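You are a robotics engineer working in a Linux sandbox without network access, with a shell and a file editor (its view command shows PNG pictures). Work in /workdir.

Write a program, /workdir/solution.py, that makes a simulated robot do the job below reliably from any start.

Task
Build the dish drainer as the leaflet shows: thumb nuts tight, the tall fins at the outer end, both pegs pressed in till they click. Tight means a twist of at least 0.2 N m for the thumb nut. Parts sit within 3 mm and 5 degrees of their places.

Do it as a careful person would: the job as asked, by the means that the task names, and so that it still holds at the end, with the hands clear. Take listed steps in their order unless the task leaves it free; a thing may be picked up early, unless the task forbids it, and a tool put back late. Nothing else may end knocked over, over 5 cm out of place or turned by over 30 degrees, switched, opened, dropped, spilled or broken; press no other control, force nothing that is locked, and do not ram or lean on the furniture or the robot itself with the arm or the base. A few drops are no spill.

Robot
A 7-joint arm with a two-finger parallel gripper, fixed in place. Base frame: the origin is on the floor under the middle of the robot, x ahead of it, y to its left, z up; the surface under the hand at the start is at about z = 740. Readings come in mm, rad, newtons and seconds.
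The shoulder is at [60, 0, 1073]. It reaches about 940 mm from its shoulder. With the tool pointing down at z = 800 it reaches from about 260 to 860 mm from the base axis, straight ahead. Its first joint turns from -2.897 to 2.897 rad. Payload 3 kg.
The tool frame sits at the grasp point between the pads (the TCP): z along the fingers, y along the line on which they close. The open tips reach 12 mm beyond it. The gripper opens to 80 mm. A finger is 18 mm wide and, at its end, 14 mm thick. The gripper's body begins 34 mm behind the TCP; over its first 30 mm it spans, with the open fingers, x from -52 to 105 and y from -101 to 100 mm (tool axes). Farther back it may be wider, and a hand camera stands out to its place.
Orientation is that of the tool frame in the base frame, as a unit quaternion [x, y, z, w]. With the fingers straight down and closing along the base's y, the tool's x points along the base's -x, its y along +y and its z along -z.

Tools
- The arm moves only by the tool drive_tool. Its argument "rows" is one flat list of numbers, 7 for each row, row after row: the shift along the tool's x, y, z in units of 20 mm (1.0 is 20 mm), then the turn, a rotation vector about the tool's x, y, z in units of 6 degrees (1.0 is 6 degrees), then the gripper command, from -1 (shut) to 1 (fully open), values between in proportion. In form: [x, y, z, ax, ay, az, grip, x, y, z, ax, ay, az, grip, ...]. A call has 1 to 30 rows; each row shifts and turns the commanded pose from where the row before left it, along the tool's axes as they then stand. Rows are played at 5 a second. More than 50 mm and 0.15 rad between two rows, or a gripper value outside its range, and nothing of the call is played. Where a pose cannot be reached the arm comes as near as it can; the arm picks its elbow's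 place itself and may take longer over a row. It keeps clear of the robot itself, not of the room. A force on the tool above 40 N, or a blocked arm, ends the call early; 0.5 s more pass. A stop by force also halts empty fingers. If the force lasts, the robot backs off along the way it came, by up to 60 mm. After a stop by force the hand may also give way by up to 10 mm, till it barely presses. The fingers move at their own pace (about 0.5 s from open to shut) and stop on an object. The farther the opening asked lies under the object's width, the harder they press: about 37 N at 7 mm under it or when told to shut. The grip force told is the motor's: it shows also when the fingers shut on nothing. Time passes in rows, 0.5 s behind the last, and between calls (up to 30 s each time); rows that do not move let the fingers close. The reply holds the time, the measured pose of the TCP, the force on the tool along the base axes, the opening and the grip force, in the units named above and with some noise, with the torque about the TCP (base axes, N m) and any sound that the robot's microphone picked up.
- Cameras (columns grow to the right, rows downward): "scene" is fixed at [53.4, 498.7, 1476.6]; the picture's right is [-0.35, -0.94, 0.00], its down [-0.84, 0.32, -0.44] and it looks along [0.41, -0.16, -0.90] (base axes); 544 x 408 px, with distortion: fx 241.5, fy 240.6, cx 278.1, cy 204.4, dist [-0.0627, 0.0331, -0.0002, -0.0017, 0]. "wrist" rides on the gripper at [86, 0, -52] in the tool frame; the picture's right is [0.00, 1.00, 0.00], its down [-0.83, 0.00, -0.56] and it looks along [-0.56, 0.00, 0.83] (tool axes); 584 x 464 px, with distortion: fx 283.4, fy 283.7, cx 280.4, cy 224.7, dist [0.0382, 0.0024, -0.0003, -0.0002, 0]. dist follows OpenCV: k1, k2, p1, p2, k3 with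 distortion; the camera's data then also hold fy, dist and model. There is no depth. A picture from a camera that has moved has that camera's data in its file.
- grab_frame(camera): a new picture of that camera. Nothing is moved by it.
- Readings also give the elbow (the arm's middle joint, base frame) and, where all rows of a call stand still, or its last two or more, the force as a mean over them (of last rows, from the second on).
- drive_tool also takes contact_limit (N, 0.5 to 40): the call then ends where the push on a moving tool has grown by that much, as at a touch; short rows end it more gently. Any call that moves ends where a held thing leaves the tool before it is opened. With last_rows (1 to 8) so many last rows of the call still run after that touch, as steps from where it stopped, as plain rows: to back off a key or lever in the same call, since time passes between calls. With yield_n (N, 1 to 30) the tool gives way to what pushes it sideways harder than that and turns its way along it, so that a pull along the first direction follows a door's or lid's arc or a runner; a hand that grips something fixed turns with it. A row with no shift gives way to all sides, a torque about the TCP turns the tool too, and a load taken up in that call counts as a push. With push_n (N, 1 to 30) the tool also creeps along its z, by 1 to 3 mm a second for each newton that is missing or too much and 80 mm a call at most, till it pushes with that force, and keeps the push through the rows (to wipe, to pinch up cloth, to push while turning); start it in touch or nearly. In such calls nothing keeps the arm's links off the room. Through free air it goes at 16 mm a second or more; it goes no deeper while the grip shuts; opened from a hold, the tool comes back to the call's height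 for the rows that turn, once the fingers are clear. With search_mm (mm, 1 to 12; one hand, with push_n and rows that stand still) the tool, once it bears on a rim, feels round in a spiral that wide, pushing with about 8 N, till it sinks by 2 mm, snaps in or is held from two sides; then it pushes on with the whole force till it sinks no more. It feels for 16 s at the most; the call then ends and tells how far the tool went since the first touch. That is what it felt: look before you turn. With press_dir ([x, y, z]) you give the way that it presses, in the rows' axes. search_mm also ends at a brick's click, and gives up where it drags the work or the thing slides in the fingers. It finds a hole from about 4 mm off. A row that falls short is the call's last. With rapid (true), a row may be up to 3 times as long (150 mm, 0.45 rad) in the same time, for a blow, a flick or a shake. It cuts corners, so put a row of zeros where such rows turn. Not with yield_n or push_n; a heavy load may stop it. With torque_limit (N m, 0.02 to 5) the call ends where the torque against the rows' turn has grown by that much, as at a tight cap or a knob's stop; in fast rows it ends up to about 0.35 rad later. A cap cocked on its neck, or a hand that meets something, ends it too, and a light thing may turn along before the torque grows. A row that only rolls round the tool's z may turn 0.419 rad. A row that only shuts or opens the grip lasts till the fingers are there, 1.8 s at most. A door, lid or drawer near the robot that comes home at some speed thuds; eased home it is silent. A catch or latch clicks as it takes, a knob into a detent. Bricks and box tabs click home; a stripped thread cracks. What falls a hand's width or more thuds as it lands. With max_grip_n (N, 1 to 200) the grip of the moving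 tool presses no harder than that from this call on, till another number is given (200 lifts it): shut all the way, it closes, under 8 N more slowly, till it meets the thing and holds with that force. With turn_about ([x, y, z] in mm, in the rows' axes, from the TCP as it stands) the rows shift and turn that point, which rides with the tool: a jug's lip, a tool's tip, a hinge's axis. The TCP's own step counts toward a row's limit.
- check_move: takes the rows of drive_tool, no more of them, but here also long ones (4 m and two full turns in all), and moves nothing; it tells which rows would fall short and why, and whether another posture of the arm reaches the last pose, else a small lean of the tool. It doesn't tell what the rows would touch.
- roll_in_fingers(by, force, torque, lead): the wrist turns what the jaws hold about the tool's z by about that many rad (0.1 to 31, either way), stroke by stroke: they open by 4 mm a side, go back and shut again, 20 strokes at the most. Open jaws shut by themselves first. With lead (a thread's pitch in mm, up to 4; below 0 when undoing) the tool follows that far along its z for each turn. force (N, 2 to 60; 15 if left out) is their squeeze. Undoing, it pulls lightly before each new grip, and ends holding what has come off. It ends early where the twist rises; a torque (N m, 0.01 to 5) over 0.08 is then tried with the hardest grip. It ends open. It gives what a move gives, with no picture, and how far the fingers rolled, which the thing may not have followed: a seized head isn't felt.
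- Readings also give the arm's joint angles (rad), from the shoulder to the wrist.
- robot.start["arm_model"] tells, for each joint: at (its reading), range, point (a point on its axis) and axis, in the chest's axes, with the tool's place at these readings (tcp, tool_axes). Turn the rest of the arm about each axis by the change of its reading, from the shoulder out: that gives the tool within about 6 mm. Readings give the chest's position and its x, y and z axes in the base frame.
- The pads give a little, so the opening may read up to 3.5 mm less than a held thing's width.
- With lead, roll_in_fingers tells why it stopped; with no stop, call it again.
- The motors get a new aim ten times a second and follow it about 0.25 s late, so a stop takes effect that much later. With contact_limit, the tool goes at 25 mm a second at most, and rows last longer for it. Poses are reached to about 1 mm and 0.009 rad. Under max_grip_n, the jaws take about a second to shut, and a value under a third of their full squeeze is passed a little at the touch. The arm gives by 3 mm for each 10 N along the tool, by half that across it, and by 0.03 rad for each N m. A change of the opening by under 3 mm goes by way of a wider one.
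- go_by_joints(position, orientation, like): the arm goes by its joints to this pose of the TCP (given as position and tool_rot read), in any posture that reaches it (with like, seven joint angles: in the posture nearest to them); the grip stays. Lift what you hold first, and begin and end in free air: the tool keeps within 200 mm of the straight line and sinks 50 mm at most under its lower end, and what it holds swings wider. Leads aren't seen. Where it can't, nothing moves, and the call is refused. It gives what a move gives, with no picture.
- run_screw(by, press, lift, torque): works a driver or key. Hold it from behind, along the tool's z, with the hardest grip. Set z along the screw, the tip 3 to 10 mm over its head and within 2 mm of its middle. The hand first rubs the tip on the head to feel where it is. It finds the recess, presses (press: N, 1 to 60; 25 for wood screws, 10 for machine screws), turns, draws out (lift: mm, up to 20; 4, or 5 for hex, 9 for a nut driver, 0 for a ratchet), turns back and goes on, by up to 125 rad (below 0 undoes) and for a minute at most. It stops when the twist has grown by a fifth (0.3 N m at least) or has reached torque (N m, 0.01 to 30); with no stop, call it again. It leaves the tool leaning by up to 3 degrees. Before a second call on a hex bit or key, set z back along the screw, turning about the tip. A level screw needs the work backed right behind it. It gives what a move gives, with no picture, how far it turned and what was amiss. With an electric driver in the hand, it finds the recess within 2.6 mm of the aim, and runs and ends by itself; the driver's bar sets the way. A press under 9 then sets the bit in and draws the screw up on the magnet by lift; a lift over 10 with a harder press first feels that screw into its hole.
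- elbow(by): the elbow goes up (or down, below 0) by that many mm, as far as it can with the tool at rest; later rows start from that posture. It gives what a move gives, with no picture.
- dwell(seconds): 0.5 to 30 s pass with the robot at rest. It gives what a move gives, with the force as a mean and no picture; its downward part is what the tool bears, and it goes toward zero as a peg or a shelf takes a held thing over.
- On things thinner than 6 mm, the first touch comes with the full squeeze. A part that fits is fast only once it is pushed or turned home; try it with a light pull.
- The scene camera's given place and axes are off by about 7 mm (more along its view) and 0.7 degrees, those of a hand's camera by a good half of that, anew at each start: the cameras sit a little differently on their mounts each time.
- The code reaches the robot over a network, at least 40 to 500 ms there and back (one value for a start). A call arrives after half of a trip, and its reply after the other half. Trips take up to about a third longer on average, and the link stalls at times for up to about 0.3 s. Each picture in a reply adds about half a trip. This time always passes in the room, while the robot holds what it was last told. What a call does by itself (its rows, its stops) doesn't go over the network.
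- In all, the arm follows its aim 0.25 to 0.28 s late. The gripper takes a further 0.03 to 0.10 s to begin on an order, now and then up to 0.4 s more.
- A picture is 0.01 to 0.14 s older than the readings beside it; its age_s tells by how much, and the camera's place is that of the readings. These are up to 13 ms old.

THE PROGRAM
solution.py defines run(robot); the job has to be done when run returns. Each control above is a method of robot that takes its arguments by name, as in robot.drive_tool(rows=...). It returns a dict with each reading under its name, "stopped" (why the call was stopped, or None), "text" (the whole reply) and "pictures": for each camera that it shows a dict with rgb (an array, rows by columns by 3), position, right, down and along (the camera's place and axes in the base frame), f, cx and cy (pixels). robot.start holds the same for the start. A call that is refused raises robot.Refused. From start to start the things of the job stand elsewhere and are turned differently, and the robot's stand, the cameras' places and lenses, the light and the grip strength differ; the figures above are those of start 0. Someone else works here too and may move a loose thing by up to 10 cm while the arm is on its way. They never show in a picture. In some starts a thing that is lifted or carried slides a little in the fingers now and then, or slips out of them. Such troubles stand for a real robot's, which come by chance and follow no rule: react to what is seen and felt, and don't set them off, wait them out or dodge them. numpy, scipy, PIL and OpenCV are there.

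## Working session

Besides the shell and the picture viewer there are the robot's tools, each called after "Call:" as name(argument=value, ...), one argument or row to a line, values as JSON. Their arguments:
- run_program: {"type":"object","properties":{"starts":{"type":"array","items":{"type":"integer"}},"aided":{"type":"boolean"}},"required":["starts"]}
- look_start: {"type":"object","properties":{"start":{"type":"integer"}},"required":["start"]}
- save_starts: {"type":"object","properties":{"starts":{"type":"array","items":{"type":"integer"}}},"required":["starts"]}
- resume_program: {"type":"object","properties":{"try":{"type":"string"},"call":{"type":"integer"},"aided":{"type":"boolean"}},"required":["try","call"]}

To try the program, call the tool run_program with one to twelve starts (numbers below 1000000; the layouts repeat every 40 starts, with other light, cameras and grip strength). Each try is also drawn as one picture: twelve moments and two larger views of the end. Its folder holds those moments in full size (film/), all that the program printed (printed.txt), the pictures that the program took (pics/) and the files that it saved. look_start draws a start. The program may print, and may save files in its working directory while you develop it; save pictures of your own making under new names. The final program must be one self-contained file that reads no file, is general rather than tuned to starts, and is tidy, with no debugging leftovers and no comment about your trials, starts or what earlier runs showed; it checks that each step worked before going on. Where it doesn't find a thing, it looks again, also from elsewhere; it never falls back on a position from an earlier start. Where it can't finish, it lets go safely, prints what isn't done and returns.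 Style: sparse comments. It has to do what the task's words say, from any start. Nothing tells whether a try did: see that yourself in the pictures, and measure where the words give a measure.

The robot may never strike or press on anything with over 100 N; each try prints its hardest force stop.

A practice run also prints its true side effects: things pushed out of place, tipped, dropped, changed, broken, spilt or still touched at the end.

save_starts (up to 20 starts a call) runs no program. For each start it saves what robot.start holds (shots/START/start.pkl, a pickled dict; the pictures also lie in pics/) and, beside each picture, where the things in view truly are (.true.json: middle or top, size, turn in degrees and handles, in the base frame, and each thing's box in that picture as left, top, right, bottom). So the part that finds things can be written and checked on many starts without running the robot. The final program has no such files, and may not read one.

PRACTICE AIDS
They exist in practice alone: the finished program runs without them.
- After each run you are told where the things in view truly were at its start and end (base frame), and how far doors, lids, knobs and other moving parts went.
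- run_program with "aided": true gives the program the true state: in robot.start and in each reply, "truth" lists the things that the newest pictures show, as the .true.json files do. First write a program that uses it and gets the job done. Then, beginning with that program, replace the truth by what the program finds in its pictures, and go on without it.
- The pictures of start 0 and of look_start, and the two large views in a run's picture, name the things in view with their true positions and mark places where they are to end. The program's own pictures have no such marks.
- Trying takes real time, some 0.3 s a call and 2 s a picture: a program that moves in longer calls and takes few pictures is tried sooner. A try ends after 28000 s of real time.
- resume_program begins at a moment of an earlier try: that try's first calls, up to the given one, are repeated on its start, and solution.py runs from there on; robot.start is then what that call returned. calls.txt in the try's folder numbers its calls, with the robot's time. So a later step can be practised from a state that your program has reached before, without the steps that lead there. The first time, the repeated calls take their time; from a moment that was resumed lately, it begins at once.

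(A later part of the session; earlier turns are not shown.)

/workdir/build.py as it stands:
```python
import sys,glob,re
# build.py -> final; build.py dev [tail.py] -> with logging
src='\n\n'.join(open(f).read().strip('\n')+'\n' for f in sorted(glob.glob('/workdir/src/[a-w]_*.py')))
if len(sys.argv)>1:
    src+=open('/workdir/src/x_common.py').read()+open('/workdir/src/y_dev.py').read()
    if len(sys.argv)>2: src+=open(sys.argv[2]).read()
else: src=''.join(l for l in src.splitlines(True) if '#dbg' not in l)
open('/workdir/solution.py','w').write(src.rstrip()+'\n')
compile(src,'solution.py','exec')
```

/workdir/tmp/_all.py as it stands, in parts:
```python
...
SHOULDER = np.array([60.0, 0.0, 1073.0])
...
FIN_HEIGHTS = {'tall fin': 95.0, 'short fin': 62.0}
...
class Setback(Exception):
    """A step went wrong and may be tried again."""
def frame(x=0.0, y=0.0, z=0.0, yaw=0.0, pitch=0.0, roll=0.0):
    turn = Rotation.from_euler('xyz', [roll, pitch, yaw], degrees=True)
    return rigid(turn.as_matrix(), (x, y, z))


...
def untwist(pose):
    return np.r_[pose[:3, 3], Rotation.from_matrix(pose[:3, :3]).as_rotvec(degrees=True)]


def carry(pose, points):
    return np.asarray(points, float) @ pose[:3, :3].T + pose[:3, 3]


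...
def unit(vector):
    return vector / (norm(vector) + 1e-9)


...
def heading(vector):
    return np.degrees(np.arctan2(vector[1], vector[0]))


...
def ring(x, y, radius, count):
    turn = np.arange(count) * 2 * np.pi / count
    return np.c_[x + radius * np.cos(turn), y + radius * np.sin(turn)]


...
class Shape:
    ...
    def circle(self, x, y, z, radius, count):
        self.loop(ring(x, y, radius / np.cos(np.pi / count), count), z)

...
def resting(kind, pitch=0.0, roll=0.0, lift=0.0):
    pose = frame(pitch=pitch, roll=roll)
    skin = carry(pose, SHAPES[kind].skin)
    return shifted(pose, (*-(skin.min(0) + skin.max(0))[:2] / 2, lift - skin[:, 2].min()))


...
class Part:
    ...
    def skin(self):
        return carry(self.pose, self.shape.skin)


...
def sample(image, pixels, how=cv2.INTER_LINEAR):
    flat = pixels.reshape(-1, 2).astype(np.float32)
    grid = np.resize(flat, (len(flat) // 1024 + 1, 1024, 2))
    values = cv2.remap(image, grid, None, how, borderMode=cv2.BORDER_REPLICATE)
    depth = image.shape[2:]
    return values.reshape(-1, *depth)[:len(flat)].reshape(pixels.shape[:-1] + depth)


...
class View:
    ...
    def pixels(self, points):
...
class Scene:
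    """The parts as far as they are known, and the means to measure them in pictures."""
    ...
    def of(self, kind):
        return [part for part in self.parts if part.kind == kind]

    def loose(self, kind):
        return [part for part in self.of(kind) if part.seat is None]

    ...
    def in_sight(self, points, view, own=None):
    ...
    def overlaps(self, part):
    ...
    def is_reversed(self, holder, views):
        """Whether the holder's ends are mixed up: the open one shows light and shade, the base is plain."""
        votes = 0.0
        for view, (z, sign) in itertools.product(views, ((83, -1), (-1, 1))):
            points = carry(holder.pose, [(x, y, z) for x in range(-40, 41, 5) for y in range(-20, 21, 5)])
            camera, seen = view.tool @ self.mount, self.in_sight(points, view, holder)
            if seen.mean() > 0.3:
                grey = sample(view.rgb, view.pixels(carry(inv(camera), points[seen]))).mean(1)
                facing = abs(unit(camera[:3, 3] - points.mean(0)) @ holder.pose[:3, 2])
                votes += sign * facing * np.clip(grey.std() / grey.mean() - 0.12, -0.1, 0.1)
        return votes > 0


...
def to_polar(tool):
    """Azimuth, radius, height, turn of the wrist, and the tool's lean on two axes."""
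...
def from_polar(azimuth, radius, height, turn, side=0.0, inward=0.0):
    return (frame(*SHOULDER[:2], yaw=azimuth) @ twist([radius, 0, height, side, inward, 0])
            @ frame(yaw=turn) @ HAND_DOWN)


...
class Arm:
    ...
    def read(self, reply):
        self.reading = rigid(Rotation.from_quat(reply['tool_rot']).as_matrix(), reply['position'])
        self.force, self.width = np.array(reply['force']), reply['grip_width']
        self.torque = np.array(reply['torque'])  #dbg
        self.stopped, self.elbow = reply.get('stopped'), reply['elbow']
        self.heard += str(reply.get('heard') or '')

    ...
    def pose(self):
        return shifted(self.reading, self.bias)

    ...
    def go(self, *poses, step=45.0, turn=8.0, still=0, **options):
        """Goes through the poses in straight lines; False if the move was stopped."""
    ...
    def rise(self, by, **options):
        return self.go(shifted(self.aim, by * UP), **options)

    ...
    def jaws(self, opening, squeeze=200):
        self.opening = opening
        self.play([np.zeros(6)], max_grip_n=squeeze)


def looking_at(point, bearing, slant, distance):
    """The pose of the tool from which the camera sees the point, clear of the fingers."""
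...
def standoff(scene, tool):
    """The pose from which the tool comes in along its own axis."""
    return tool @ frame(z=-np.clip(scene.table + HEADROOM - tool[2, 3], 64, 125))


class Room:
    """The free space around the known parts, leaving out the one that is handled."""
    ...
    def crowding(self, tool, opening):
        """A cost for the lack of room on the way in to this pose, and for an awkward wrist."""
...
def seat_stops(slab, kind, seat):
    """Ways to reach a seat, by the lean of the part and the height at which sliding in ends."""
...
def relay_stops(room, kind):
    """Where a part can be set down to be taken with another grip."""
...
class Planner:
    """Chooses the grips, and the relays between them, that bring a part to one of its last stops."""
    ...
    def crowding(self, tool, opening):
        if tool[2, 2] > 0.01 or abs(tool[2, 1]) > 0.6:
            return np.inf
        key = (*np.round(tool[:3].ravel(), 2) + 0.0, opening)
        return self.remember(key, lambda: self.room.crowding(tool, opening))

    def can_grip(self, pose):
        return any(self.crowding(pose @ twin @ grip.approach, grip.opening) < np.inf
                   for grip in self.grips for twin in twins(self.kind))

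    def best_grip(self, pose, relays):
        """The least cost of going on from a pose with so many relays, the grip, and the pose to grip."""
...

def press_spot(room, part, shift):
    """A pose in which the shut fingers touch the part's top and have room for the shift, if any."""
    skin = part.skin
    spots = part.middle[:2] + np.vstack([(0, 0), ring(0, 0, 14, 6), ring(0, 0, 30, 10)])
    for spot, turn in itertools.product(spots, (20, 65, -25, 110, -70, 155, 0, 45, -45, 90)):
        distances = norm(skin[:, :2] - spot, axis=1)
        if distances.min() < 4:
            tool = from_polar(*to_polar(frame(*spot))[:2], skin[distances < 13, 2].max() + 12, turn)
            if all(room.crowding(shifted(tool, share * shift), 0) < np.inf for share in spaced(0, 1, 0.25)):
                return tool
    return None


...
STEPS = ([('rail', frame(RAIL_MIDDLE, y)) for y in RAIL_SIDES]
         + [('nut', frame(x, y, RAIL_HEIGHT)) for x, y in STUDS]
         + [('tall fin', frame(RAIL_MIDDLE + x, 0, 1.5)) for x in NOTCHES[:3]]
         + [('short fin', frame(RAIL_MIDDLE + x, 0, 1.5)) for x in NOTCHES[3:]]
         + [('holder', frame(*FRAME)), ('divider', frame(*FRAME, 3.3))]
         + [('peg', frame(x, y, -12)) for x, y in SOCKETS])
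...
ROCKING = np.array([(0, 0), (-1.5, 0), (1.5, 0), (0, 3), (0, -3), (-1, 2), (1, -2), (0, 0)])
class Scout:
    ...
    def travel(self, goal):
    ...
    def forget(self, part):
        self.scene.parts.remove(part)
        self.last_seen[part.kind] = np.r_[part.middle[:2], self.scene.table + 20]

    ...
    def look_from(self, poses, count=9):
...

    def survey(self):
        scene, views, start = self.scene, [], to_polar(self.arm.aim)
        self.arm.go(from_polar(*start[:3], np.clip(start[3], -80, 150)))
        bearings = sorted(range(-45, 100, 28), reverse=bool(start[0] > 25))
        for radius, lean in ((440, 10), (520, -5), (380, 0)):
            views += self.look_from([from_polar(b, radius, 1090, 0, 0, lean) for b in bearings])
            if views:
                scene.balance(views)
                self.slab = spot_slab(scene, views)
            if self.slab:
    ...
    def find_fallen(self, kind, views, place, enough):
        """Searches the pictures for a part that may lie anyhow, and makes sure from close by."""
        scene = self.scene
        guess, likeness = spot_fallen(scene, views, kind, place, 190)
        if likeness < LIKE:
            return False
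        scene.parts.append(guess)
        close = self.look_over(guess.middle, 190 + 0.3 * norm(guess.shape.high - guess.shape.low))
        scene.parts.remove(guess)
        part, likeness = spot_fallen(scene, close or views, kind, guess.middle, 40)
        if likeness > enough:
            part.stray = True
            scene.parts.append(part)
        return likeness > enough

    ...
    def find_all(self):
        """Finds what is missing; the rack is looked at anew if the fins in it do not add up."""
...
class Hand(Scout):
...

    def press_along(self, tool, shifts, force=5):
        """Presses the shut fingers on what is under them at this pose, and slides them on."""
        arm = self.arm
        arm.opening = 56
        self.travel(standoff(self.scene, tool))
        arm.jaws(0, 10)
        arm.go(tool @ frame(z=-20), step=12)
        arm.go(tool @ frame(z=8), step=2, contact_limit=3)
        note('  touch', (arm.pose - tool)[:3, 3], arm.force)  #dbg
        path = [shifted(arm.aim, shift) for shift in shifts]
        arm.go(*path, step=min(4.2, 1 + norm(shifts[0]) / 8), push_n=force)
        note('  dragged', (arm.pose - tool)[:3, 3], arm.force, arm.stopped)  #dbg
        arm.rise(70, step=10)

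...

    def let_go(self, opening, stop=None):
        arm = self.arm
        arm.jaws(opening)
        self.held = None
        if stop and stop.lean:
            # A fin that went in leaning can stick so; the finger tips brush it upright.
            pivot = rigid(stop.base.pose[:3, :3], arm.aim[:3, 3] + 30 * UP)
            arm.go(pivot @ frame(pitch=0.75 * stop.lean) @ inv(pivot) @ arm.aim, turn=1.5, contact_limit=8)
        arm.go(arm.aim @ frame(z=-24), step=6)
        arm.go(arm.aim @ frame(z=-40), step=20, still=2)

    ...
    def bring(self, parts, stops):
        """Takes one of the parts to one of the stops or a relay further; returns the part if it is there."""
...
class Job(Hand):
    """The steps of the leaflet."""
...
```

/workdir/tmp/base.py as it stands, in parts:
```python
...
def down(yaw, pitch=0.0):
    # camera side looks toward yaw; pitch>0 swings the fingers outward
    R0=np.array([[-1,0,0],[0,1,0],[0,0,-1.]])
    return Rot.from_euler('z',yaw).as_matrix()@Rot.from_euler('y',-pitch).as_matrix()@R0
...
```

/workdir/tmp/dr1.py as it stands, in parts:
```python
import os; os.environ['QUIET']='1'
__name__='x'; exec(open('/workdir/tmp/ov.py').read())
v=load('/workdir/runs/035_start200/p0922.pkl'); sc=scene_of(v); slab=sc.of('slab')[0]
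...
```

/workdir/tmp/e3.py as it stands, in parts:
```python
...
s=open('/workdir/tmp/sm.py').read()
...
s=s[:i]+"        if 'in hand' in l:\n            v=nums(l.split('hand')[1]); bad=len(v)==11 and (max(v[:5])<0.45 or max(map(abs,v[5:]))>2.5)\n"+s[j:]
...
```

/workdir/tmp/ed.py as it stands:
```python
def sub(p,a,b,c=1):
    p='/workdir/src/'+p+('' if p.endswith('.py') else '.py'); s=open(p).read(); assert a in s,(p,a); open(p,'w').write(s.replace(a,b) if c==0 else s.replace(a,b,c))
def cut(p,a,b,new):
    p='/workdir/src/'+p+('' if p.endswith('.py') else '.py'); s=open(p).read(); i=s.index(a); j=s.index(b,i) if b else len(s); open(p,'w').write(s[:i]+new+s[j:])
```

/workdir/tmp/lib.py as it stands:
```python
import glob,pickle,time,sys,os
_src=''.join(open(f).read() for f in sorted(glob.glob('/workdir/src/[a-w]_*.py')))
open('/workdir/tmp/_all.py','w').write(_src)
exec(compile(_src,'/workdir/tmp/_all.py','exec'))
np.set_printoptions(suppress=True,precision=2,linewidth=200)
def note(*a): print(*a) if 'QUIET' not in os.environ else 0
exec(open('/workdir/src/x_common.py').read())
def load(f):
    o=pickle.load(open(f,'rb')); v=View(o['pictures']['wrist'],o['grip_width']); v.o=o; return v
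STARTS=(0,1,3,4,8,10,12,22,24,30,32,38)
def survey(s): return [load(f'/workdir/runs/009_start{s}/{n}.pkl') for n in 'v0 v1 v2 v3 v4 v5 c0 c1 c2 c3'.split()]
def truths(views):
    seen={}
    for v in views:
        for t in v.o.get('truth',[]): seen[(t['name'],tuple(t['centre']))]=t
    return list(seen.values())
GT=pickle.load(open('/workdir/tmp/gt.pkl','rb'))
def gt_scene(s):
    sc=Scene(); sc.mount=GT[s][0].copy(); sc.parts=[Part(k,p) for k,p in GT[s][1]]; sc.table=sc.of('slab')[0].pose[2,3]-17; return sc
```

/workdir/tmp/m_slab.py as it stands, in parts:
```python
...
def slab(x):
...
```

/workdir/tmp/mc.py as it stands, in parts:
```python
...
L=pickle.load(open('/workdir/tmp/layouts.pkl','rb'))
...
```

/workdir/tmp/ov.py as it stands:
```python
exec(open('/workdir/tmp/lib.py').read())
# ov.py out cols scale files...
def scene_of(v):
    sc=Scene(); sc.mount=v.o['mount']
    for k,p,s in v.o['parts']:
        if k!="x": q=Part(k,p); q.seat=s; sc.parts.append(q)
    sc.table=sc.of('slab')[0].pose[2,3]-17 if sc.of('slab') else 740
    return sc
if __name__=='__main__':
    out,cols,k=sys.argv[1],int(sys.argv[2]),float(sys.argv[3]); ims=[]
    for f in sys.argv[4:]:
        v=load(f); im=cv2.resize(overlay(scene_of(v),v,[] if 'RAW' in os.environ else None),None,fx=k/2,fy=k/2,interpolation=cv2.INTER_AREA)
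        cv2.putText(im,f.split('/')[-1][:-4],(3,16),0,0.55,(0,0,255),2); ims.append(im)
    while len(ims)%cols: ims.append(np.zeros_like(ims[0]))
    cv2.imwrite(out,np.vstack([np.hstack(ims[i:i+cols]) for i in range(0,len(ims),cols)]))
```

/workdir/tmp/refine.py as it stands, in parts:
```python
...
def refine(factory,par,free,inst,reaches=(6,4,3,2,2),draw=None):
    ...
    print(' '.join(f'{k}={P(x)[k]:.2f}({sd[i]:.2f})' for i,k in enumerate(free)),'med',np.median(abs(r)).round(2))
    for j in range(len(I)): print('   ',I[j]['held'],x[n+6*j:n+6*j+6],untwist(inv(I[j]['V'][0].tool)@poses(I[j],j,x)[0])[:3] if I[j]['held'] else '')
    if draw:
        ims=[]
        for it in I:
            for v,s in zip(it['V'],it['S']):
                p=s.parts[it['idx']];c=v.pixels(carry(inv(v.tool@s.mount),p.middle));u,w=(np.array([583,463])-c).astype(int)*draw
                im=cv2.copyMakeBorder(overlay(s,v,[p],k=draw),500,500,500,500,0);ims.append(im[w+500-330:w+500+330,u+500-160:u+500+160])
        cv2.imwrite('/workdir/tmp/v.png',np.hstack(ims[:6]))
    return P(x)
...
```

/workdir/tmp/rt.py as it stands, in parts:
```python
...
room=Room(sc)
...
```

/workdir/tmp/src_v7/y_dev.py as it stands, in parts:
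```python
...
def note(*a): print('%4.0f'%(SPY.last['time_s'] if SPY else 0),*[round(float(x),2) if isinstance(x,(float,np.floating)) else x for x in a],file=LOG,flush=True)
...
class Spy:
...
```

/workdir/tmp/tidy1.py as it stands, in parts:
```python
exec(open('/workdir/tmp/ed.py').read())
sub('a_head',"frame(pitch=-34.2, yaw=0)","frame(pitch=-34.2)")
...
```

```bash
cd /workdir; cat > tmp/turn_tail.py <<'E'

def run(robot):
  try:
    robot=Spy(robot); job=Job(robot); job.survey(); sc=job.scene; arm=job.arm
    for _ in range(4):
        h,=sc.of('holder')
        stops=[s for s in relay_stops(Room(sc,h),'holder') if abs(s.pose[2,1])>0.99]
        try:
            if job.bring([h],stops): break
        except Setback as e: note('SB',e); job.find_all()
    def refind():
        h,=sc.of('holder'); job.forget(h); job.find_all(); h,=sc.of('holder'); return h
    h=refind()
    for opening,force,turn in ((50,5,60),(50,10,-60),(50,16,60),(30,10,-60),(66,10,60),(0,10,-60)):
        before=h.pose
        tool=from_polar(*to_polar(frame(*h.middle))[:2],h.skin[:,2].max()+12,20-turn/2)
        arm.opening=56; job.travel(standoff(sc,tool)); arm.jaws(opening,10)
        arm.go(tool@frame(z=-20),step=12); arm.go(tool@frame(z=8),step=2,contact_limit=3)
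        a=arm.pose
        arm.go(arm.aim@frame(yaw=-turn),turn=3,still=0,push_n=force)
        note('TURNED',opening,force,turn,'tool',untwist(inv(a)@arm.pose).round(1),arm.force,arm.torque*100,arm.stopped)
        arm.rise(70,step=10)
        h=refind()
        note('RESULT',opening,force,turn,'->',untwist(h.pose@inv(before))[3:].round(),heading(h.pose[:3,2])-heading(before[:3,2]),(h.middle-carry(before,h.shape.middle)).round())
  except Exception: note(traceback.format_exc())
E
python3 build.py dev tmp/turn_tail.py
```

```text
(no output)
```

Call:
run_program(
  starts=[200,192],
  aided=true,
)

```text
start 200: the program ran to its end; ended at 445 s after 158 calls; force stops 0; side effects: none; picture: runs/036_start200/film.png
truly, at the start (base frame, mm): drainer slab middle [415.0, 458.0, 765.0], turned 143.0 degrees; notched rail middle [291.0, 363.0, 751.0], turned 136.0 degrees; notched rail middle [400.0, 175.0, 751.0], turned 127.0 degrees; tall plate fin middle [135.0, 809.0, 795.0], turned -56.0 degrees; tall plate fin middle [191.0, 724.0, 795.0], turned -56.0 degrees; tall plate fin middle [210.0, 695.0, 795.0], turned -56.0 degrees; short plate fin middle [154.0, 780.0, 779.0], turned -56.0 degrees; short plate fin middle [172.0, 752.0, 779.0], turned -56.0 degrees; short plate fin middle [229.0, 667.0, 779.0], turned -56.0 degrees; cutlery holder middle [776.0, 243.0, 781.0], turned -51.0 degrees; cutlery divider middle [547.0, 211.0, 809.0], turned -51.0 degrees; thumb nut middle [141.0, 447.0, 748.0], turned -35.0 degrees; thumb nut middle [10.0, 569.0, 748.0], turned 104.0 degrees; thumb nut middle [577.0, 67.0, 748.0], turned 40.0 degrees; thumb nut middle [532.0, 26.0, 748.0], turned 5.0 degrees; drying peg middle [583.0,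 167.0, 808.0], turned 129.0 degrees
truly, at the end (base frame, mm): drainer slab middle [415.0, 458.0, 765.0], turned 143.0 degrees; notched rail middle [291.0, 363.0, 751.0], turned 136.0 degrees; notched rail middle [400.0, 175.0, 751.0], turned 127.0 degrees; tall plate fin middle [135.0, 809.0, 795.0], turned -56.0 degrees; tall plate fin middle [191.0, 724.0, 795.0], turned -56.0 degrees; tall plate fin middle [210.0, 695.0, 795.0], turned -56.0 degrees; short plate fin middle [154.0, 780.0, 779.0], turned -56.0 degrees; short plate fin middle [172.0, 752.0, 779.0], turned -56.0 degrees; short plate fin middle [229.0, 667.0, 779.0], turned -56.0 degrees; cutlery holder middle [726.0, 250.0, 769.0], turned -105.0 degrees; cutlery divider middle [547.0, 211.0, 809.0], turned -51.0 degrees; thumb nut middle [141.0, 447.0, 748.0], turned -35.0 degrees; thumb nut middle [10.0, 569.0, 748.0], turned 104.0 degrees; thumb nut middle [577.0, 67.0, 748.0], turned 40.0 degrees; thumb nut middle [532.0, 26.0, 748.0], turned 5.0 degrees; drying peg middle [583.0, 167.0, 808.0], turned 129.0 degrees

start 192: the program ran to its end; ended at 440 s after 164 calls; force stops 0; side effects: none; picture: runs/036_start192/film.png
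truly, at the start (base frame, mm): drainer slab middle [571.0, -22.0, 765.0], turned -88.0 degrees; notched rail middle [346.0, 37.0, 751.0], turned -91.0 degrees; notched rail middle [398.0, -83.0, 751.0], turned -91.0 degrees; tall plate fin middle [647.0, 421.0, 795.0], turned -107.0 degrees; tall plate fin middle [617.0, 323.0, 795.0], turned -107.0 degrees; tall plate fin middle [607.0, 291.0, 795.0], turned -107.0 degrees; short plate fin middle [637.0, 388.0, 779.0], turned -107.0 degrees; short plate fin middle [627.0, 356.0, 779.0], turned -107.0 degrees; short plate fin middle [597.0, 258.0, 779.0], turned -107.0 degrees; cutlery holder middle [642.0, -339.0, 781.0], turned -133.0 degrees; cutlery divider middle [531.0, -268.0, 809.0], turned -89.0 degrees; thumb nut middle [417.0, 192.0, 748.0], turned 164.0 degrees; thumb nut middle [382.0, 360.0, 748.0], turned -139.0 degrees; thumb nut middle [449.0, -132.0, 748.0], turned -29.0 degrees; thumb nut middle [358.0, -281.0, 748.0], turned 106.0 degrees; drying peg middle [532.0, -324.0, 808.0], turned 91.0 degrees
truly, at the end (base frame, mm): drainer slab middle [571.0, -22.0, 765.0], turned -88.0 degrees; notched rail middle [346.0, 37.0, 751.0], turned -91.0 degrees; notched rail middle [398.0, -83.0, 751.0], turned -91.0 degrees; tall plate fin middle [647.0, 421.0, 795.0], turned -107.0 degrees; tall plate fin middle [617.0, 323.0, 795.0], turned -107.0 degrees; tall plate fin middle [607.0, 291.0, 795.0], turned -107.0 degrees; short plate fin middle [637.0, 388.0, 779.0], turned -107.0 degrees; short plate fin middle [627.0, 356.0, 779.0], turned -107.0 degrees; short plate fin middle [597.0, 258.0, 779.0], turned -107.0 degrees; cutlery holder middle [429.0, 334.0, 769.0], turned 42.0 degrees;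 thumb nut middle [417.0, 192.0, 748.0], turned 164.0 degrees; thumb nut middle [356.0, 359.0, 748.0], turned -147.0 degrees; fin holder middle [622.0, 340.0, 752.0], turned -107.0 degrees
```

```bash
cd /workdir; grep -h "TURNED\|RESULT\|SB\|Trace\|Error\|WARN" runs/036_start*/log.txt | cut -c1-200
```

```text
 149 TURNED 50 5 60 tool [  0.1  -0.2   5.2  -0.3   0.1 -60.1] [-0.4  0.5 -0.1] [0. 0. 0.] None
 182 RESULT 50 5 60 -> [ 0.  0. 18.] 17.64 [18. 57. -0.]
 199 TURNED 50 10 -60 tool [ 0.  -0.3  0.3 -0.2 -0.2 59.9] [ 0.6 -2.4 10.4] [-8.  7. 13.] None
 229 RESULT 50 10 -60 -> [  0.   0. -29.] -28.62 [2. 7. 0.]
 249 TURNED 50 16 60 tool [ -2.5   0.8  -0.    0.1  -0.3 -59.6] [ 0.  -0.7 16.1] [ -5.  17. -26.] None
 281 RESULT 50 16 60 -> [-0. -0. 44.] 44.43 [ 3. -1. -0.]
 301 TURNED 30 10 -60 tool [-0.3 -0.5  0.1  0.1 -0.1 59.6] [ 1.9 -1.  11.4] [ 1.  1. 12.] None
 335 RESULT 30 10 -60 -> [ 0.  0. -8.] -8.42 [-1.  3.  0.]
 353 TURNED 66 10 60 tool [ -0.3   1.    0.1  -0.1  -0.1 -59.9] [-0.6 -0.2  8.2] [-3.  3. -9.] None
 384 RESULT 66 10 60 -> [  59. -170.   -0.] 48.45 [-0. -2.  0.]
 405 TURNED 0 10 -60 tool [ 0.3 -1.   0.2  0.1  0.1 59.9] [ 2.2 -2.3 10.9] [ 4. -3.  0.] None
 440 RESULT 0 10 -60 -> [  0.  -0. 178.] 178.44 [-2.  2. -0.]
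 150 TURNED 50 5 60 tool [ -0.1  -0.1  -0.1   0.    0.  -60.2] [-0.8 -0.2  3.7] [ 1. -1. -3.] None
 184 RESULT 50 5 60 -> [177.  32.  -0.] -159.84 [ 2. -2. -0.]
 202 TURNED 50 10 -60 tool [-0.7 -1.7 -0.2 -0.  -0.4 59.8] [ 0.6  0.3 10.1] [-5.  2. 12.] None
 234 RESULT 50 10 -60 -> [-14. 179.  -0.] -32.14 [4. 5. 0.]
 250 TURNED 50 16 60 tool [ -1.9   1.4   0.3   0.2  -0.7 -59.7] [ 0.4  1.7 15.2] [  2.  29. -19.] None
 286 RESULT 50 16 60 -> [   0.    0. -125.] 235.36 [ 3.  1. -0.]
 307 TURNED 30 10 -60 tool [-0.4 -1.1  0.   0.1 -0.3 59.7] [-0.5 -1.2 11.7] [-8. 10.  9.] None
 340 RESULT 30 10 -60 -> [ -0.  -0. -11.] -11.04 [ 3.  6. -0.]
 357 TURNED 66 10 60 tool [ -1.4   0.6   0.3   0.   -0.3 -59.6] [-0.5  1.2 11.1] [ -3.   3. -12.] None
 391 RESULT 66 10 60 -> [-0.  0. 45.] 44.91 [ 2. -2.  0.]
 412 TURNED 0 10 -60 tool [ 0.2 -1.7 -0.1  0.2 -0.3 60. ] [ 2.8 -1.4  8.6] [0. 6. 3.] None
 444 RESULT 0 10 -60 -> [ 0. -0. -2.] -2.03 [-1.  4. -0.]
```

```bash
cd /workdir; grep -h "fallen\|\[p0\|RESULT" runs/036_start192/log.txt | tail -n +14 | awk '{printf "%s ", ($2 ~ /^\[p/) ? $2 : $0"\n"}' | cut -c1-160; cat > tmp/rv1.py <<'E'
import os; os.environ['QUIET']='1'
__name__='x'; exec(open('/workdir/tmp/ov.py').read())
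fs=sorted(glob.glob('/workdir/runs/036_start192/p*.pkl'))
ims=[]
for f in fs:
    v=load(f); sc=scene_of(v); h=sc.of('holder')
    if h and abs(h[0].pose[2,1])>0.9 and v.o['held'] is None:
        px=v.pixels(carry(inv(v.tool@sc.mount),h[0].middle)).astype(int)
        im=cv2.copyMakeBorder(v.rgb[:,:,::-1].astype(np.uint8),120,120,120,120,0)[px[1]:px[1]+240,px[0]:px[0]+240][::-1,::-1].copy()
        cv2.putText(im,f[-9:-4],(3,16),0,0.5,(0,0,255),1); ims.append(im)
while len(ims)%6: ims.append(0*ims[0])
cv2.imwrite('/workdir/tmp/v.png',np.vstack([np.hstack(ims[i:i+6]) for i in range(0,len(ims),6)]))
E
OMP_NUM_THREADS=1 python3 tmp/rv1.py
```

```text
[p0041] [p0043] [p0045]  110   fallen holder [408. 271. 769.] up [-0. 10. -0.] 0.98 1.22
 [p0047] [p0049] [p0051]  129   fallen holder [408. 271. 769.] up [ 0. 10. -0.] 0.96 1.16
 [p0059] [p0062] [p0064]  163   fallen holder [425. 327. 769.] up [-0. 10. -0.] 0.94 1.16
 [p0066] [p0068] [p0070]  182   fallen holder [427. 328. 769.] up [ 0. 10. -0.] 0.91 1.08
  182 RESULT 50 5 60 -> [ 0.  0. 18.] 17.64 [18. 57. -0.]
 [p0078] [p0080] [p0082]  210   fallen holder [429. 334. 769.] up [-0. 10. -0.] 0.88 1.08
 [p0084] [p0086] [p0088]  229   fallen holder [429. 334. 769.] up [-0. 10. -0.] 0.99 1.22
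  229 RESULT 50 10 -60 -> [  0.   0. -29.] -28.62 [2. 7. 0.]
 [p0096] [p0098] [p0100]  261   fallen holder [432. 333. 769.] up [-0. 10. -0.] 0.91 1.11
 [p0102] [p0104] [p0106]  281   fallen holder [432. 333. 769.] up [ 0. 10. -0.] 0.88 1.05
  281 RESULT 50 16 60 -> [-0. -0. 44.] 44.43 [ 3. -1. -0.]
 [p0114] [p0117] [p0119]  313   fallen holder [431. 335. 769.] up [ 0. 10. -0.] 0.92 1.15
 [p0121] [p0123] [p0125]  335   fallen holder [431. 335. 769.] up [-0. 10. -0.] 0.86 1.03
  335 RESULT 30 10 -60 -> [ 0.  0. -8.] -8.42 [-1.  3.  0.]
 [p0133] [p0135] [p0137]  365   fallen holder [431. 334. 769.] up [ -0. -10.   0.] 0.98 0.80
 [p0139] [p0141] [p0143]  384   fallen holder [431. 333. 769.] up [  0. -10.  -0.] 0.98 0.78
  384 RESULT 66 10 60 -> [  59. -170.   -0.] 48.45 [-0. -2.  0.]
 [p0151] [p0154] [p0157]  418   fallen holder [429. 336. 769.] up [ -0. -10.   0.] 0.98 0.81
 [p0159] [p0161] [p0164]  440   fallen holder [429. 336. 769.] up [  0. -10.   0.] 0.98 0.77
  440 RESULT 0 10 -60 -> [  0.  -0. 178.] 178.44 [-2.  2. -0.]
 
```

View /workdir/tmp/v.png

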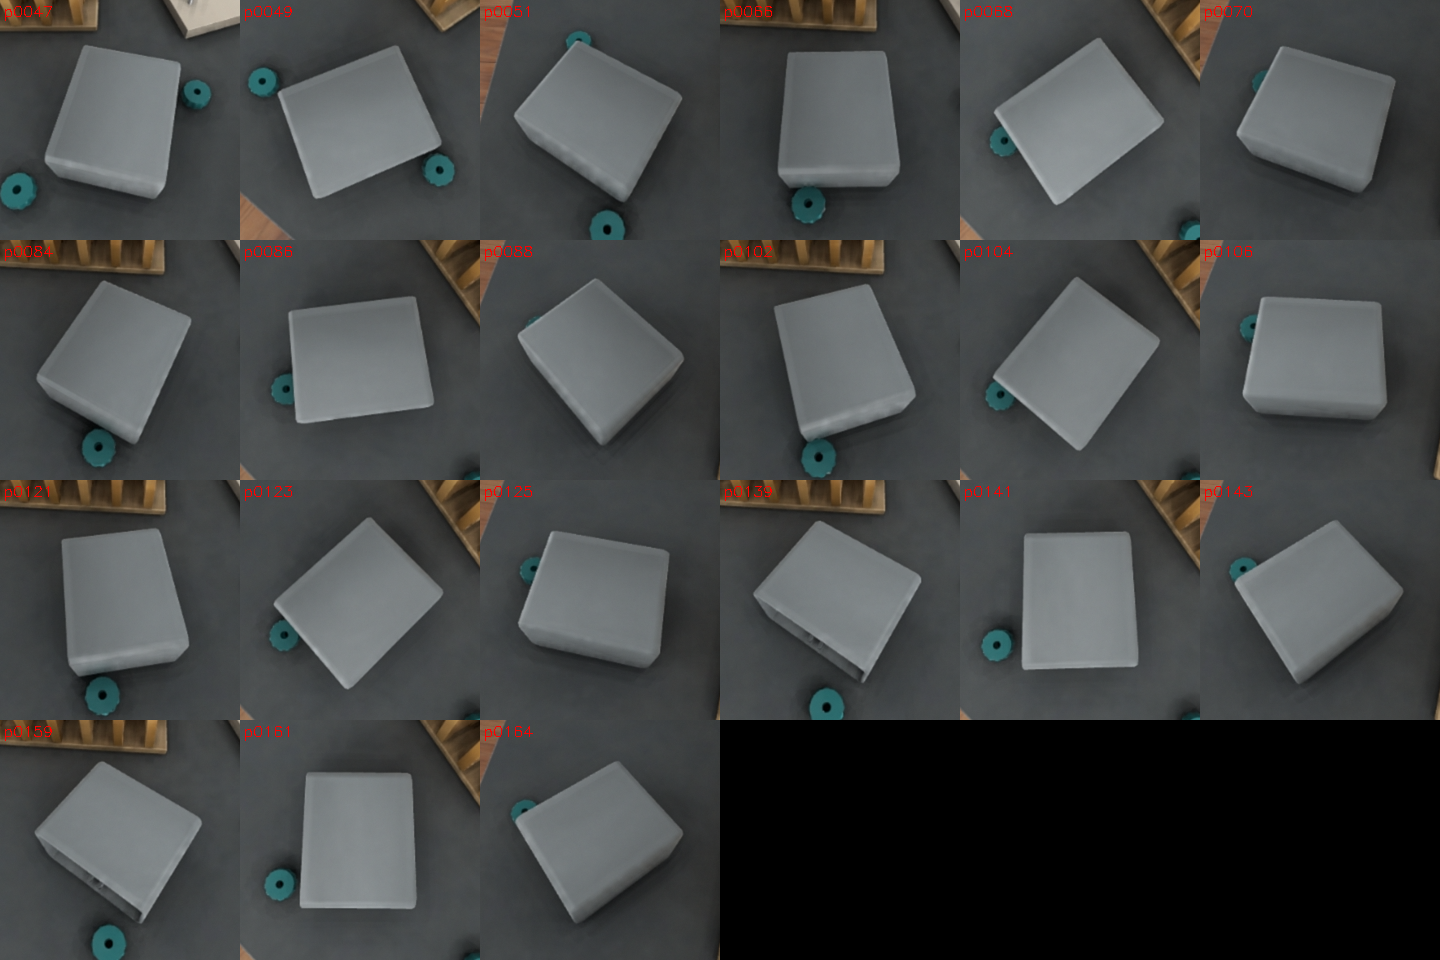

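```bash
cd /workdir; cat > tmp/rv2.py <<'E'
import os; os.environ['QUIET']='1'
__name__='x'; exec(open('/workdir/tmp/ov.py').read())
for run in sys.argv[1:]:
  for f in sorted(glob.glob(f'/workdir/runs/{run}/p*.pkl')):
    v=load(f); sc=scene_of(v); h=sc.of('holder')
    if h and abs(h[0].pose[2,2])<0.5 and v.o['held'] is None:
        holder=h[0]; out=[]
        for z,sign in ((83,-1),(-1,1)):
            points = carry(holder.pose, [(x, y, z) for x in range(-40, 41, 5) for y in range(-20, 21, 5)])
            camera, seen = v.tool @ sc.mount, sc.in_sight(points, v, holder)
            if seen.mean() > 0.3:
                grey = sample(v.rgb, v.pixels(carry(inv(camera), points[seen]))).mean(1)
                facing = abs(unit(camera[:3, 3] - points.mean(0)) @ holder.pose[:3, 2])
                out.append('%s facing %.2f mean %.0f rel %.2f'%('open' if z>0 else 'base',facing,grey.mean(),grey.std()/grey.mean()))
        if out: print(f[-14:-4],'axis %.0f'%heading(holder.pose[:3,2]),*out)
E
OMP_NUM_THREADS=1 python3 tmp/rv2.py 036_start192 036_start200; OMP_NUM_THREADS=1 python3 tmp/rv2.py 035_start200 | head -12
```

```text
t192/p0051 axis -120 open facing 0.14 mean 94 rel 0.20
t192/p0070 axis -102 open facing 0.18 mean 85 rel 0.22
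t192/p0084 axis -131 open facing 0.00 mean 59 rel 0.08
t192/p0088 axis -131 open facing 0.07 mean 95 rel 0.22
t192/p0106 axis -87 open facing 0.21 mean 88 rel 0.15
t192/p0125 axis -95 open facing 0.20 mean 88 rel 0.15
t192/p0139 axis -47 base facing 0.14 mean 78 rel 0.15
t192/p0143 axis -47 open facing 0.13 mean 74 rel 0.18
t192/p0159 axis -48 base facing 0.13 mean 79 rel 0.14
t192/p0164 axis -48 open facing 0.14 mean 68 rel 0.20
t200/p0046 axis 90 open facing 0.03 mean 91 rel 0.13
t200/p0048 axis 90 base facing 0.18 mean 140 rel 0.13
t200/p0050 axis 90 base facing 0.03 mean 100 rel 0.19
t200/p0064 axis 110 open facing 0.13 mean 79 rel 0.21
t200/p0066 axis 110 base facing 0.12 mean 136 rel 0.11
t200/p0082 axis -102 base facing 0.04 mean 98 rel 0.13
t200/p0084 axis -102 open facing 0.19 mean 144 rel 0.14
t200/p0086 axis -102 open facing 0.16 mean 130 rel 0.14
t200/p0100 axis 134 open facing 0.19 mean 89 rel 0.15
t200/p0102 axis 134 base facing 0.01 mean 78 rel 0.05
t200/p0104 axis 134 open facing 0.08 mean 97 rel 0.17
t200/p0118 axis 123 open facing 0.16 mean 92 rel 0.16
t200/p0120 axis 123 base facing 0.07 mean 124 rel 0.15
t200/p0122 axis 123 open facing 0.04 mean 113 rel 0.10
t200/p0136 axis 168 open facing 0.16 mean 99 rel 0.16
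t200/p0140 axis 168 open facing 0.39 mean 106 rel 0.16
t200/p0154 axis 165 open facing 0.18 mean 98 rel 0.17
t200/p0158 axis 165 open facing 0.37 mean 104 rel 0.17
t200/p0914 axis -133 open facing 0.16 mean 127 rel 0.19
t200/p0916 axis -133 open facing 0.41 mean 113 rel 0.26
t200/p0920 axis -133 open facing 0.21 mean 137 rel 0.16
t200/p0922 axis -133 open facing 0.44 mean 119 rel 0.24
t200/p0938 axis -133 open facing 0.16 mean 132 rel 0.17
t200/p0940 axis -133 open facing 0.41 mean 111 rel 0.25
t200/p0944 axis -133 open facing 0.20 mean 125 rel 0.17
t200/p0946 axis -133 open facing 0.44 mean 101 rel 0.24
t200/p0962 axis -134 open facing 0.15 mean 132 rel 0.17
t200/p0964 axis -134 open facing 0.41 mean 115 rel 0.24
t200/p0968 axis -134 open facing 0.20 mean 120 rel 0.16
t200/p0970 axis -134 open facing 0.46 mean 106 rel 0.22
```

```bash
cd /workdir; cat > tmp/edit2.py <<'E'
exec(open('/workdir/tmp/ed.py').read())
cut('g_plan',"def press_spot(",None,'''def press_spot(room, part, moves, opening=0):
    """A pose in which the fingers touch the part's top and have room for the moves, if any."""
    skin = part.skin
    offsets = [(0, 0)] if opening else np.vstack([(0, 0), ring(0, 0, 14, 6), ring(0, 0, 30, 10)])
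    turns = (20, 65, -25, 110, -70, 155, 0, 45, -45, 90)
    for spot, turn in itertools.product(part.middle[:2] + offsets, turns):
        distances = norm(skin[:, :2] - spot, axis=1)
        top = skin[distances < 13, 2].max(initial=0)
        if distances.min() < 4 and top > skin[:, 2].max() - 25:
            tool = from_polar(*to_polar(frame(*spot))[:2], top + 12, turn)
            if all(room.crowding(move @ tool, opening) < np.inf for move in (frame(), *moves)):
                return tool
    return None


def free_drags(room, part):
    """The ways in which a part can be slid or turned, with the fingers' opening; the roomiest first."""
    ways = [(0, [frame(*frame(yaw=bearing)[:2, 0] * length) for length in range(10, 121, 10)])
            for bearing in range(0, 360, 15)]
    if part.kind == 'holder' and abs(part.pose[2, 1]) > 0.99:
        # On its broad side it can be gripped only from its open end; spread fingers can turn it.
        pivot = frame(*part.middle)
        ways += [(62, [pivot @ frame(yaw=side * turn) @ inv(pivot) for turn in range(10, 121, 10)])
                 for side in (1, -1)]
    solid, plan, skin = cKDTree(room.cloud), cKDTree(room.cloud[:, :2]), part.skin[::4]
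    contacts, drags = np.sum(solid.query(skin)[0] < 3), []
    for opening, moves in ways:
        for count, move in enumerate(moves, 1):
            points, middle = carry(move, skin), carry(move, part.middle)
            if np.sum(solid.query(points)[0] < 3) > contacts + 0.02 * len(skin):
                break
            space = min(plan.query(points[:, :2])[0].min(), 30)
            outside = min(0, cv2.pointPolygonTest(room.scene.border, tuple(middle[:2]), True))
            far = max(0, abs(norm((middle - SHOULDER)[:2]) - 520) - 160)
            drags.append((space + (outside - far) / 3 - count / 2, moves[:count], opening))
    return [drag[1:] for drag in sorted(drags, key=lambda drag: -drag[0])]


def plan_drag(scene, part):
    """Where to press on a part, how to move it so that it can be gripped, and the fingers' opening."""
    planner = Planner(scene, part, [])
    drags = free_drags(planner.room, part)
    useful = ((moves, opening) for moves, opening in drags
              if all(planner.can_grip(move @ part.pose) for move in moves[-2:]))
    for moves, opening in itertools.chain(useful, (drag for drag in drags if len(drag[0]) > 3), drags):
        tool = press_spot(planner.room, part, moves[::-3], opening)
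        if tool is not None:
            return tool, moves[-1], opening
    raise Setback(f'no way was found to pick up the {part.kind}')
''')
cut('h_job',"    def press_along(","    def let_go(",'''    def press_along(self, tool, moves, force, opening=0):
        """Presses the finger tips on what is under them at this pose, and takes them through the moves."""
        arm = self.arm
        arm.opening = 56
        self.travel(standoff(self.scene, tool))
        arm.jaws(opening, 10)
        arm.go(tool @ frame(z=-20), step=12)
        touched = not arm.go(tool @ frame(z=8), step=2, contact_limit=3)
        note('  touch', touched, (arm.pose - tool)[:3, 3], arm.force)  #dbg
        if touched:
            path = [move @ arm.aim for move in moves]
            length = norm((path[0] - arm.aim)[:3, 3])
            arm.go(*path, step=min(4.2, 1 + length / 8), turn=3, push_n=force)
        note('  dragged', (arm.pose - tool)[:3, 3], arm.force, arm.stopped)  #dbg
        arm.rise(70, step=10)

    def drag(self, part):
        """Slides or turns a part that cannot be gripped where it lies."""
        self.counts['misses'] = 0
        tool, move, opening = plan_drag(self.scene, part)
        note('drag', part.kind, part.middle.round(), 'at', tool[:3, 3].round(), 'by', (carry(move, part.middle) - part.middle).round(), heading(move[:3, 0]))  #dbg
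        self.press_along(tool, [move], 14 if opening else 5, opening)
        part.pose = move @ part.pose
        self.forget(part)

    def nudge(self, part):
        """Presses a peg home, or draws a fin that has stuck upright and rocks it down."""
        shifts = np.zeros((8, 3))
        if part.kind in FIN_HEIGHTS:
            upright = (19 - FIN_HEIGHTS[part.kind]) * part.pose[:3, 2] * (1, 1, 0)
            shifts = upright + ROCKING @ self.slab.pose[:3, :2].T
        moves = [frame(*shift) for shift in shifts]
        tool = press_spot(Room(self.scene, part), part, moves[:1])
        note('  WARN nudge', part.kind, shifts[0], tool is not None)  #dbg
        if tool is None:
            raise Setback(f'there is no room to press on the {part.kind}')
        self.press_along(tool, moves, 20 if part.kind == 'peg' else 5)

''')
sub('h_job','''    def survey(self):
''','''    def look_at_ends(self, part):
        """Looks along a part that lies on its side, from each end that the hand can get to."""
        ways = ((0, 55), (25, 58), (-25, 58), (0, 42), (50, 60), (-50, 60), (30, 42), (-30, 42))
        return [view for end in (part.pose[:3, 2], -part.pose[:3, 2]) for view in self.look_from(
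            [looking_at(part.middle, heading(end) + turn, slant, distance)
             for distance in (250, 330) for turn, slant in ways], 1)]

    def survey(self):
''')
sub('h_job','''        scene.parts.remove(guess)
''','''        if kind == 'holder' and abs(guess.pose[2, 2]) < 0.7:
            close += self.look_at_ends(guess)
        scene.parts.remove(guess)
''')
sub('d_scene',"votes += sign * facing * np.clip","votes += sign * facing ** 3 * np.clip")
E
python3 tmp/edit2.py; python3 build.py dev; cat > tmp/dr2.py <<'E'
import sys; a=sys.argv[1:]; sys.argv=['x','lib']
exec(open('/workdir/tmp/mc.py').read())
def scene_at(seed,upto):
    sc=Scene(); sc.parts=[Part(k,p) for k,p in L[seed%40]]; slab=sc.of('slab')[0]; sc.table=slab.pose[2,3]-17
    sc.border=cv2.convexHull(np.float32(np.vstack([part.skin[:, :2] for part in sc.parts])))
    for kind,seat in STEPS:
        if kind==upto: return sc,slab,seat
        p=sc.loose(kind)[0]; p.pose,p.seat=slab.pose@seat,seat
def trial(seed):
    rng=np.random.default_rng(seed); sc,slab,seat=scene_at(seed,'holder'); h,=sc.of('holder')
    others=cKDTree(np.vstack([p.skin[::2,:2] for p in sc.parts if p is not h])); home=h.middle; goal=(slab.pose@seat)[:3,3]
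    for _ in range(500):
        at=home+(goal-home)*rng.random()**2+rng.normal(0,45,3)
        h.pose=frame(*at[:2],sc.table,rng.uniform(0,360))@resting('holder',0,90)
        if others.query(h.skin[::2,:2])[0].min()>3 and not sc.overlaps(h): break
    log=['r%.0f'%to_polar(frame(*h.middle))[1]]; t=time.time()
    for _ in range(8):
        P=Planner(sc,h,seat_stops(slab,'holder',seat))
        r=next((k for k in range(4) if P.best_grip(h.pose,k)[1]),None)
        if r is not None: log.append('plan %d'%r); break
        try: tool,move,op=plan_drag(sc,h)
        except Setback: log.append('STUCK'); break
        if op:
            turn=heading(move[:3,0]); m=frame(*h.middle); move=m@frame(*rng.normal(0,2,2),0,turn*rng.uniform(.75,.95))@inv(m); log.append('turn %.0f'%turn)
        else: log.append('shift %.0f'%norm(move[:3,3]))
        h.pose=move@h.pose
    else: log.append('FAIL')
    return log,time.time()-t
if a[0]!='lib':
  for seed in range(int(a[0]),int(a[1])):
    log,t=trial(seed); print(seed,'%.0fs'%t,*log,flush=True)
E
(OMP_NUM_THREADS=1 timeout 560 python3 tmp/dr2.py 0 60 > tmp/mc_a.txt 2>&1 & OMP_NUM_THREADS=1 timeout 560 python3 tmp/dr2.py 60 120 > tmp/mc_b.txt 2>&1; wait); cat tmp/mc_a.txt tmp/mc_b.txt | wc -l;  cat tmp/mc_a.txt tmp/mc_b.txt | grep -v "r[0-9]* plan" | paste -sd'|' | fold -w 4000
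```

```text
75
0 7s r543 shift 120 plan 1|1 10s r774 turn 120 plan 1|5 11s r653 shift 90 plan 1|6 11s r675 turn -60 plan 1|7 0s r468 shift 120 plan 0|8 10s r819 shift 120 plan 1|9 37s r850 STUCK|10 15s r761 turn -40 plan 1|14 5s r637 turn -120 shift 10 plan 0|15 13s r775 turn 70 plan 1|16 12s r780 turn -50 plan 1|18 1s r487 shift 120 plan 0|19 26s r837 STUCK|20 1s r610 shift 110 plan 0|22 11s r727 shift 60 plan 1|23 13s r704 shift 110 plan 1|24 34s r664 shift 60 turn -40 turn -40 turn -40 shift 10 plan 1|25 14s r770 turn 90 shift 90 plan 1|26 39s r853 STUCK|28 4s r780 turn -70 plan 0|29 1s r713 shift 90 plan 0|33 21s r731 shift 40 shift 40 turn 110 shift 40 plan 1|34 9s r651 shift 120 plan 1|35 9s r603 shift 10 plan 1|37 25s r807 shift 110 shift 40 shift 120 plan 1|60 3s r698 turn 90 plan 0|61 28s r650 shift 100 plan 1|62 51s r758 turn 40 turn -40 turn 40 shift 40 shift 40 shift 40 shift 40 shift 40 FAIL|64 35s r720 shift 90 shift 40 shift 40 shift 40 shift 40 shift 40 shift 40 shift 40 FAIL|65 10s r812 shift 120 plan 1|66 14s r643 shift 110 plan 1|68 10s r768 turn 100 plan 1|69 18s r810 shift 120 shift 10 plan 1|70 28s r836 STUCK|71 10s r704 shift 70 plan 1|72 10s r531 shift 120 plan 1|73 10s r773 shift 110 plan 1|76 9s r694 shift 50 plan 1|77 31s r800 shift 60 shift 40 shift 40 shift 40 shift 40 shift 40 shift 40 shift 40 FAIL|79 4s r616 turn -50 plan 0|80 25s r653 shift 120 shift 60 plan 0|81 7s r748 shift 100 plan 1|82 8s r582 shift 70 plan 1|84 9s r748 shift 70 plan 1|85 9s r663 shift 70 plan 1|86 54s r532 STUCK|87 9s r595 shift 100 plan 0|89 17s r775 shift 120 plan 1|92 9s r593 shift 80 plan 1|94 10s r753 shift 100 plan 1
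```

```bash
cd /workdir; cat > tmp/dr3.py <<'E'
import sys; seeds=list(map(int,sys.argv[1:])); sys.argv=['x','lib']
exec(open('/workdir/tmp/dr2.py').read())
def start(seed):
    rng=np.random.default_rng(seed); sc,slab,seat=scene_at(seed,'holder'); h,=sc.of('holder')
    others=cKDTree(np.vstack([p.skin[::2,:2] for p in sc.parts if p is not h])); home=h.middle; goal=(slab.pose@seat)[:3,3]
    for _ in range(500):
        at=home+(goal-home)*rng.random()**2+rng.normal(0,45,3)
        h.pose=frame(*at[:2],sc.table,rng.uniform(0,360))@resting('holder',0,90)
        if others.query(h.skin[::2,:2])[0].min()>3 and not sc.overlaps(h): break
    return sc,h
def plot(sc,h,title):
    im=np.full((420,420,3),255,np.uint8); az=heading(h.middle-SHOULDER); T=frame(yaw=90-az)@frame(*-h.middle[:2])
    px=lambda P:(carry(T,P)[...,:2]*(0.7,-0.7)+210).astype(int)
    for p in sc.parts:
        sk=p.skin[np.argsort(p.skin[:,2])]
        for q,z in zip(px(sk),sk[:,2]-740): cv2.circle(im,tuple(map(int,q)),2,(255,0,0) if p is h else (200-min(200,z*1.5),200-min(200,z*1.5),220),-1)
    cv2.arrowedLine(im,(210,210),tuple(map(int,px(h.middle+70*h.pose[:3,2]))),(0,160,0),2)
    cv2.polylines(im,[px(np.c_[sc.border[:,0],np.zeros(len(sc.border))]).astype(np.int32)],True,(0,0,0))
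    cv2.putText(im,title,(3,16),0,0.55,(0,0,0),2); return im
if __name__!='lib':
  ims=[plot(*start(s),str(s)) for s in seeds]
  while len(ims)%3: ims.append(0*ims[0])
  cv2.imwrite('/workdir/tmp/v.png',np.vstack([np.hstack(ims[i:i+3]) for i in range(0,len(ims),3)]))
E
OMP_NUM_THREADS=1 python3 tmp/dr3.py 62 64 77 86 70 24
```

```text
(no output)
```

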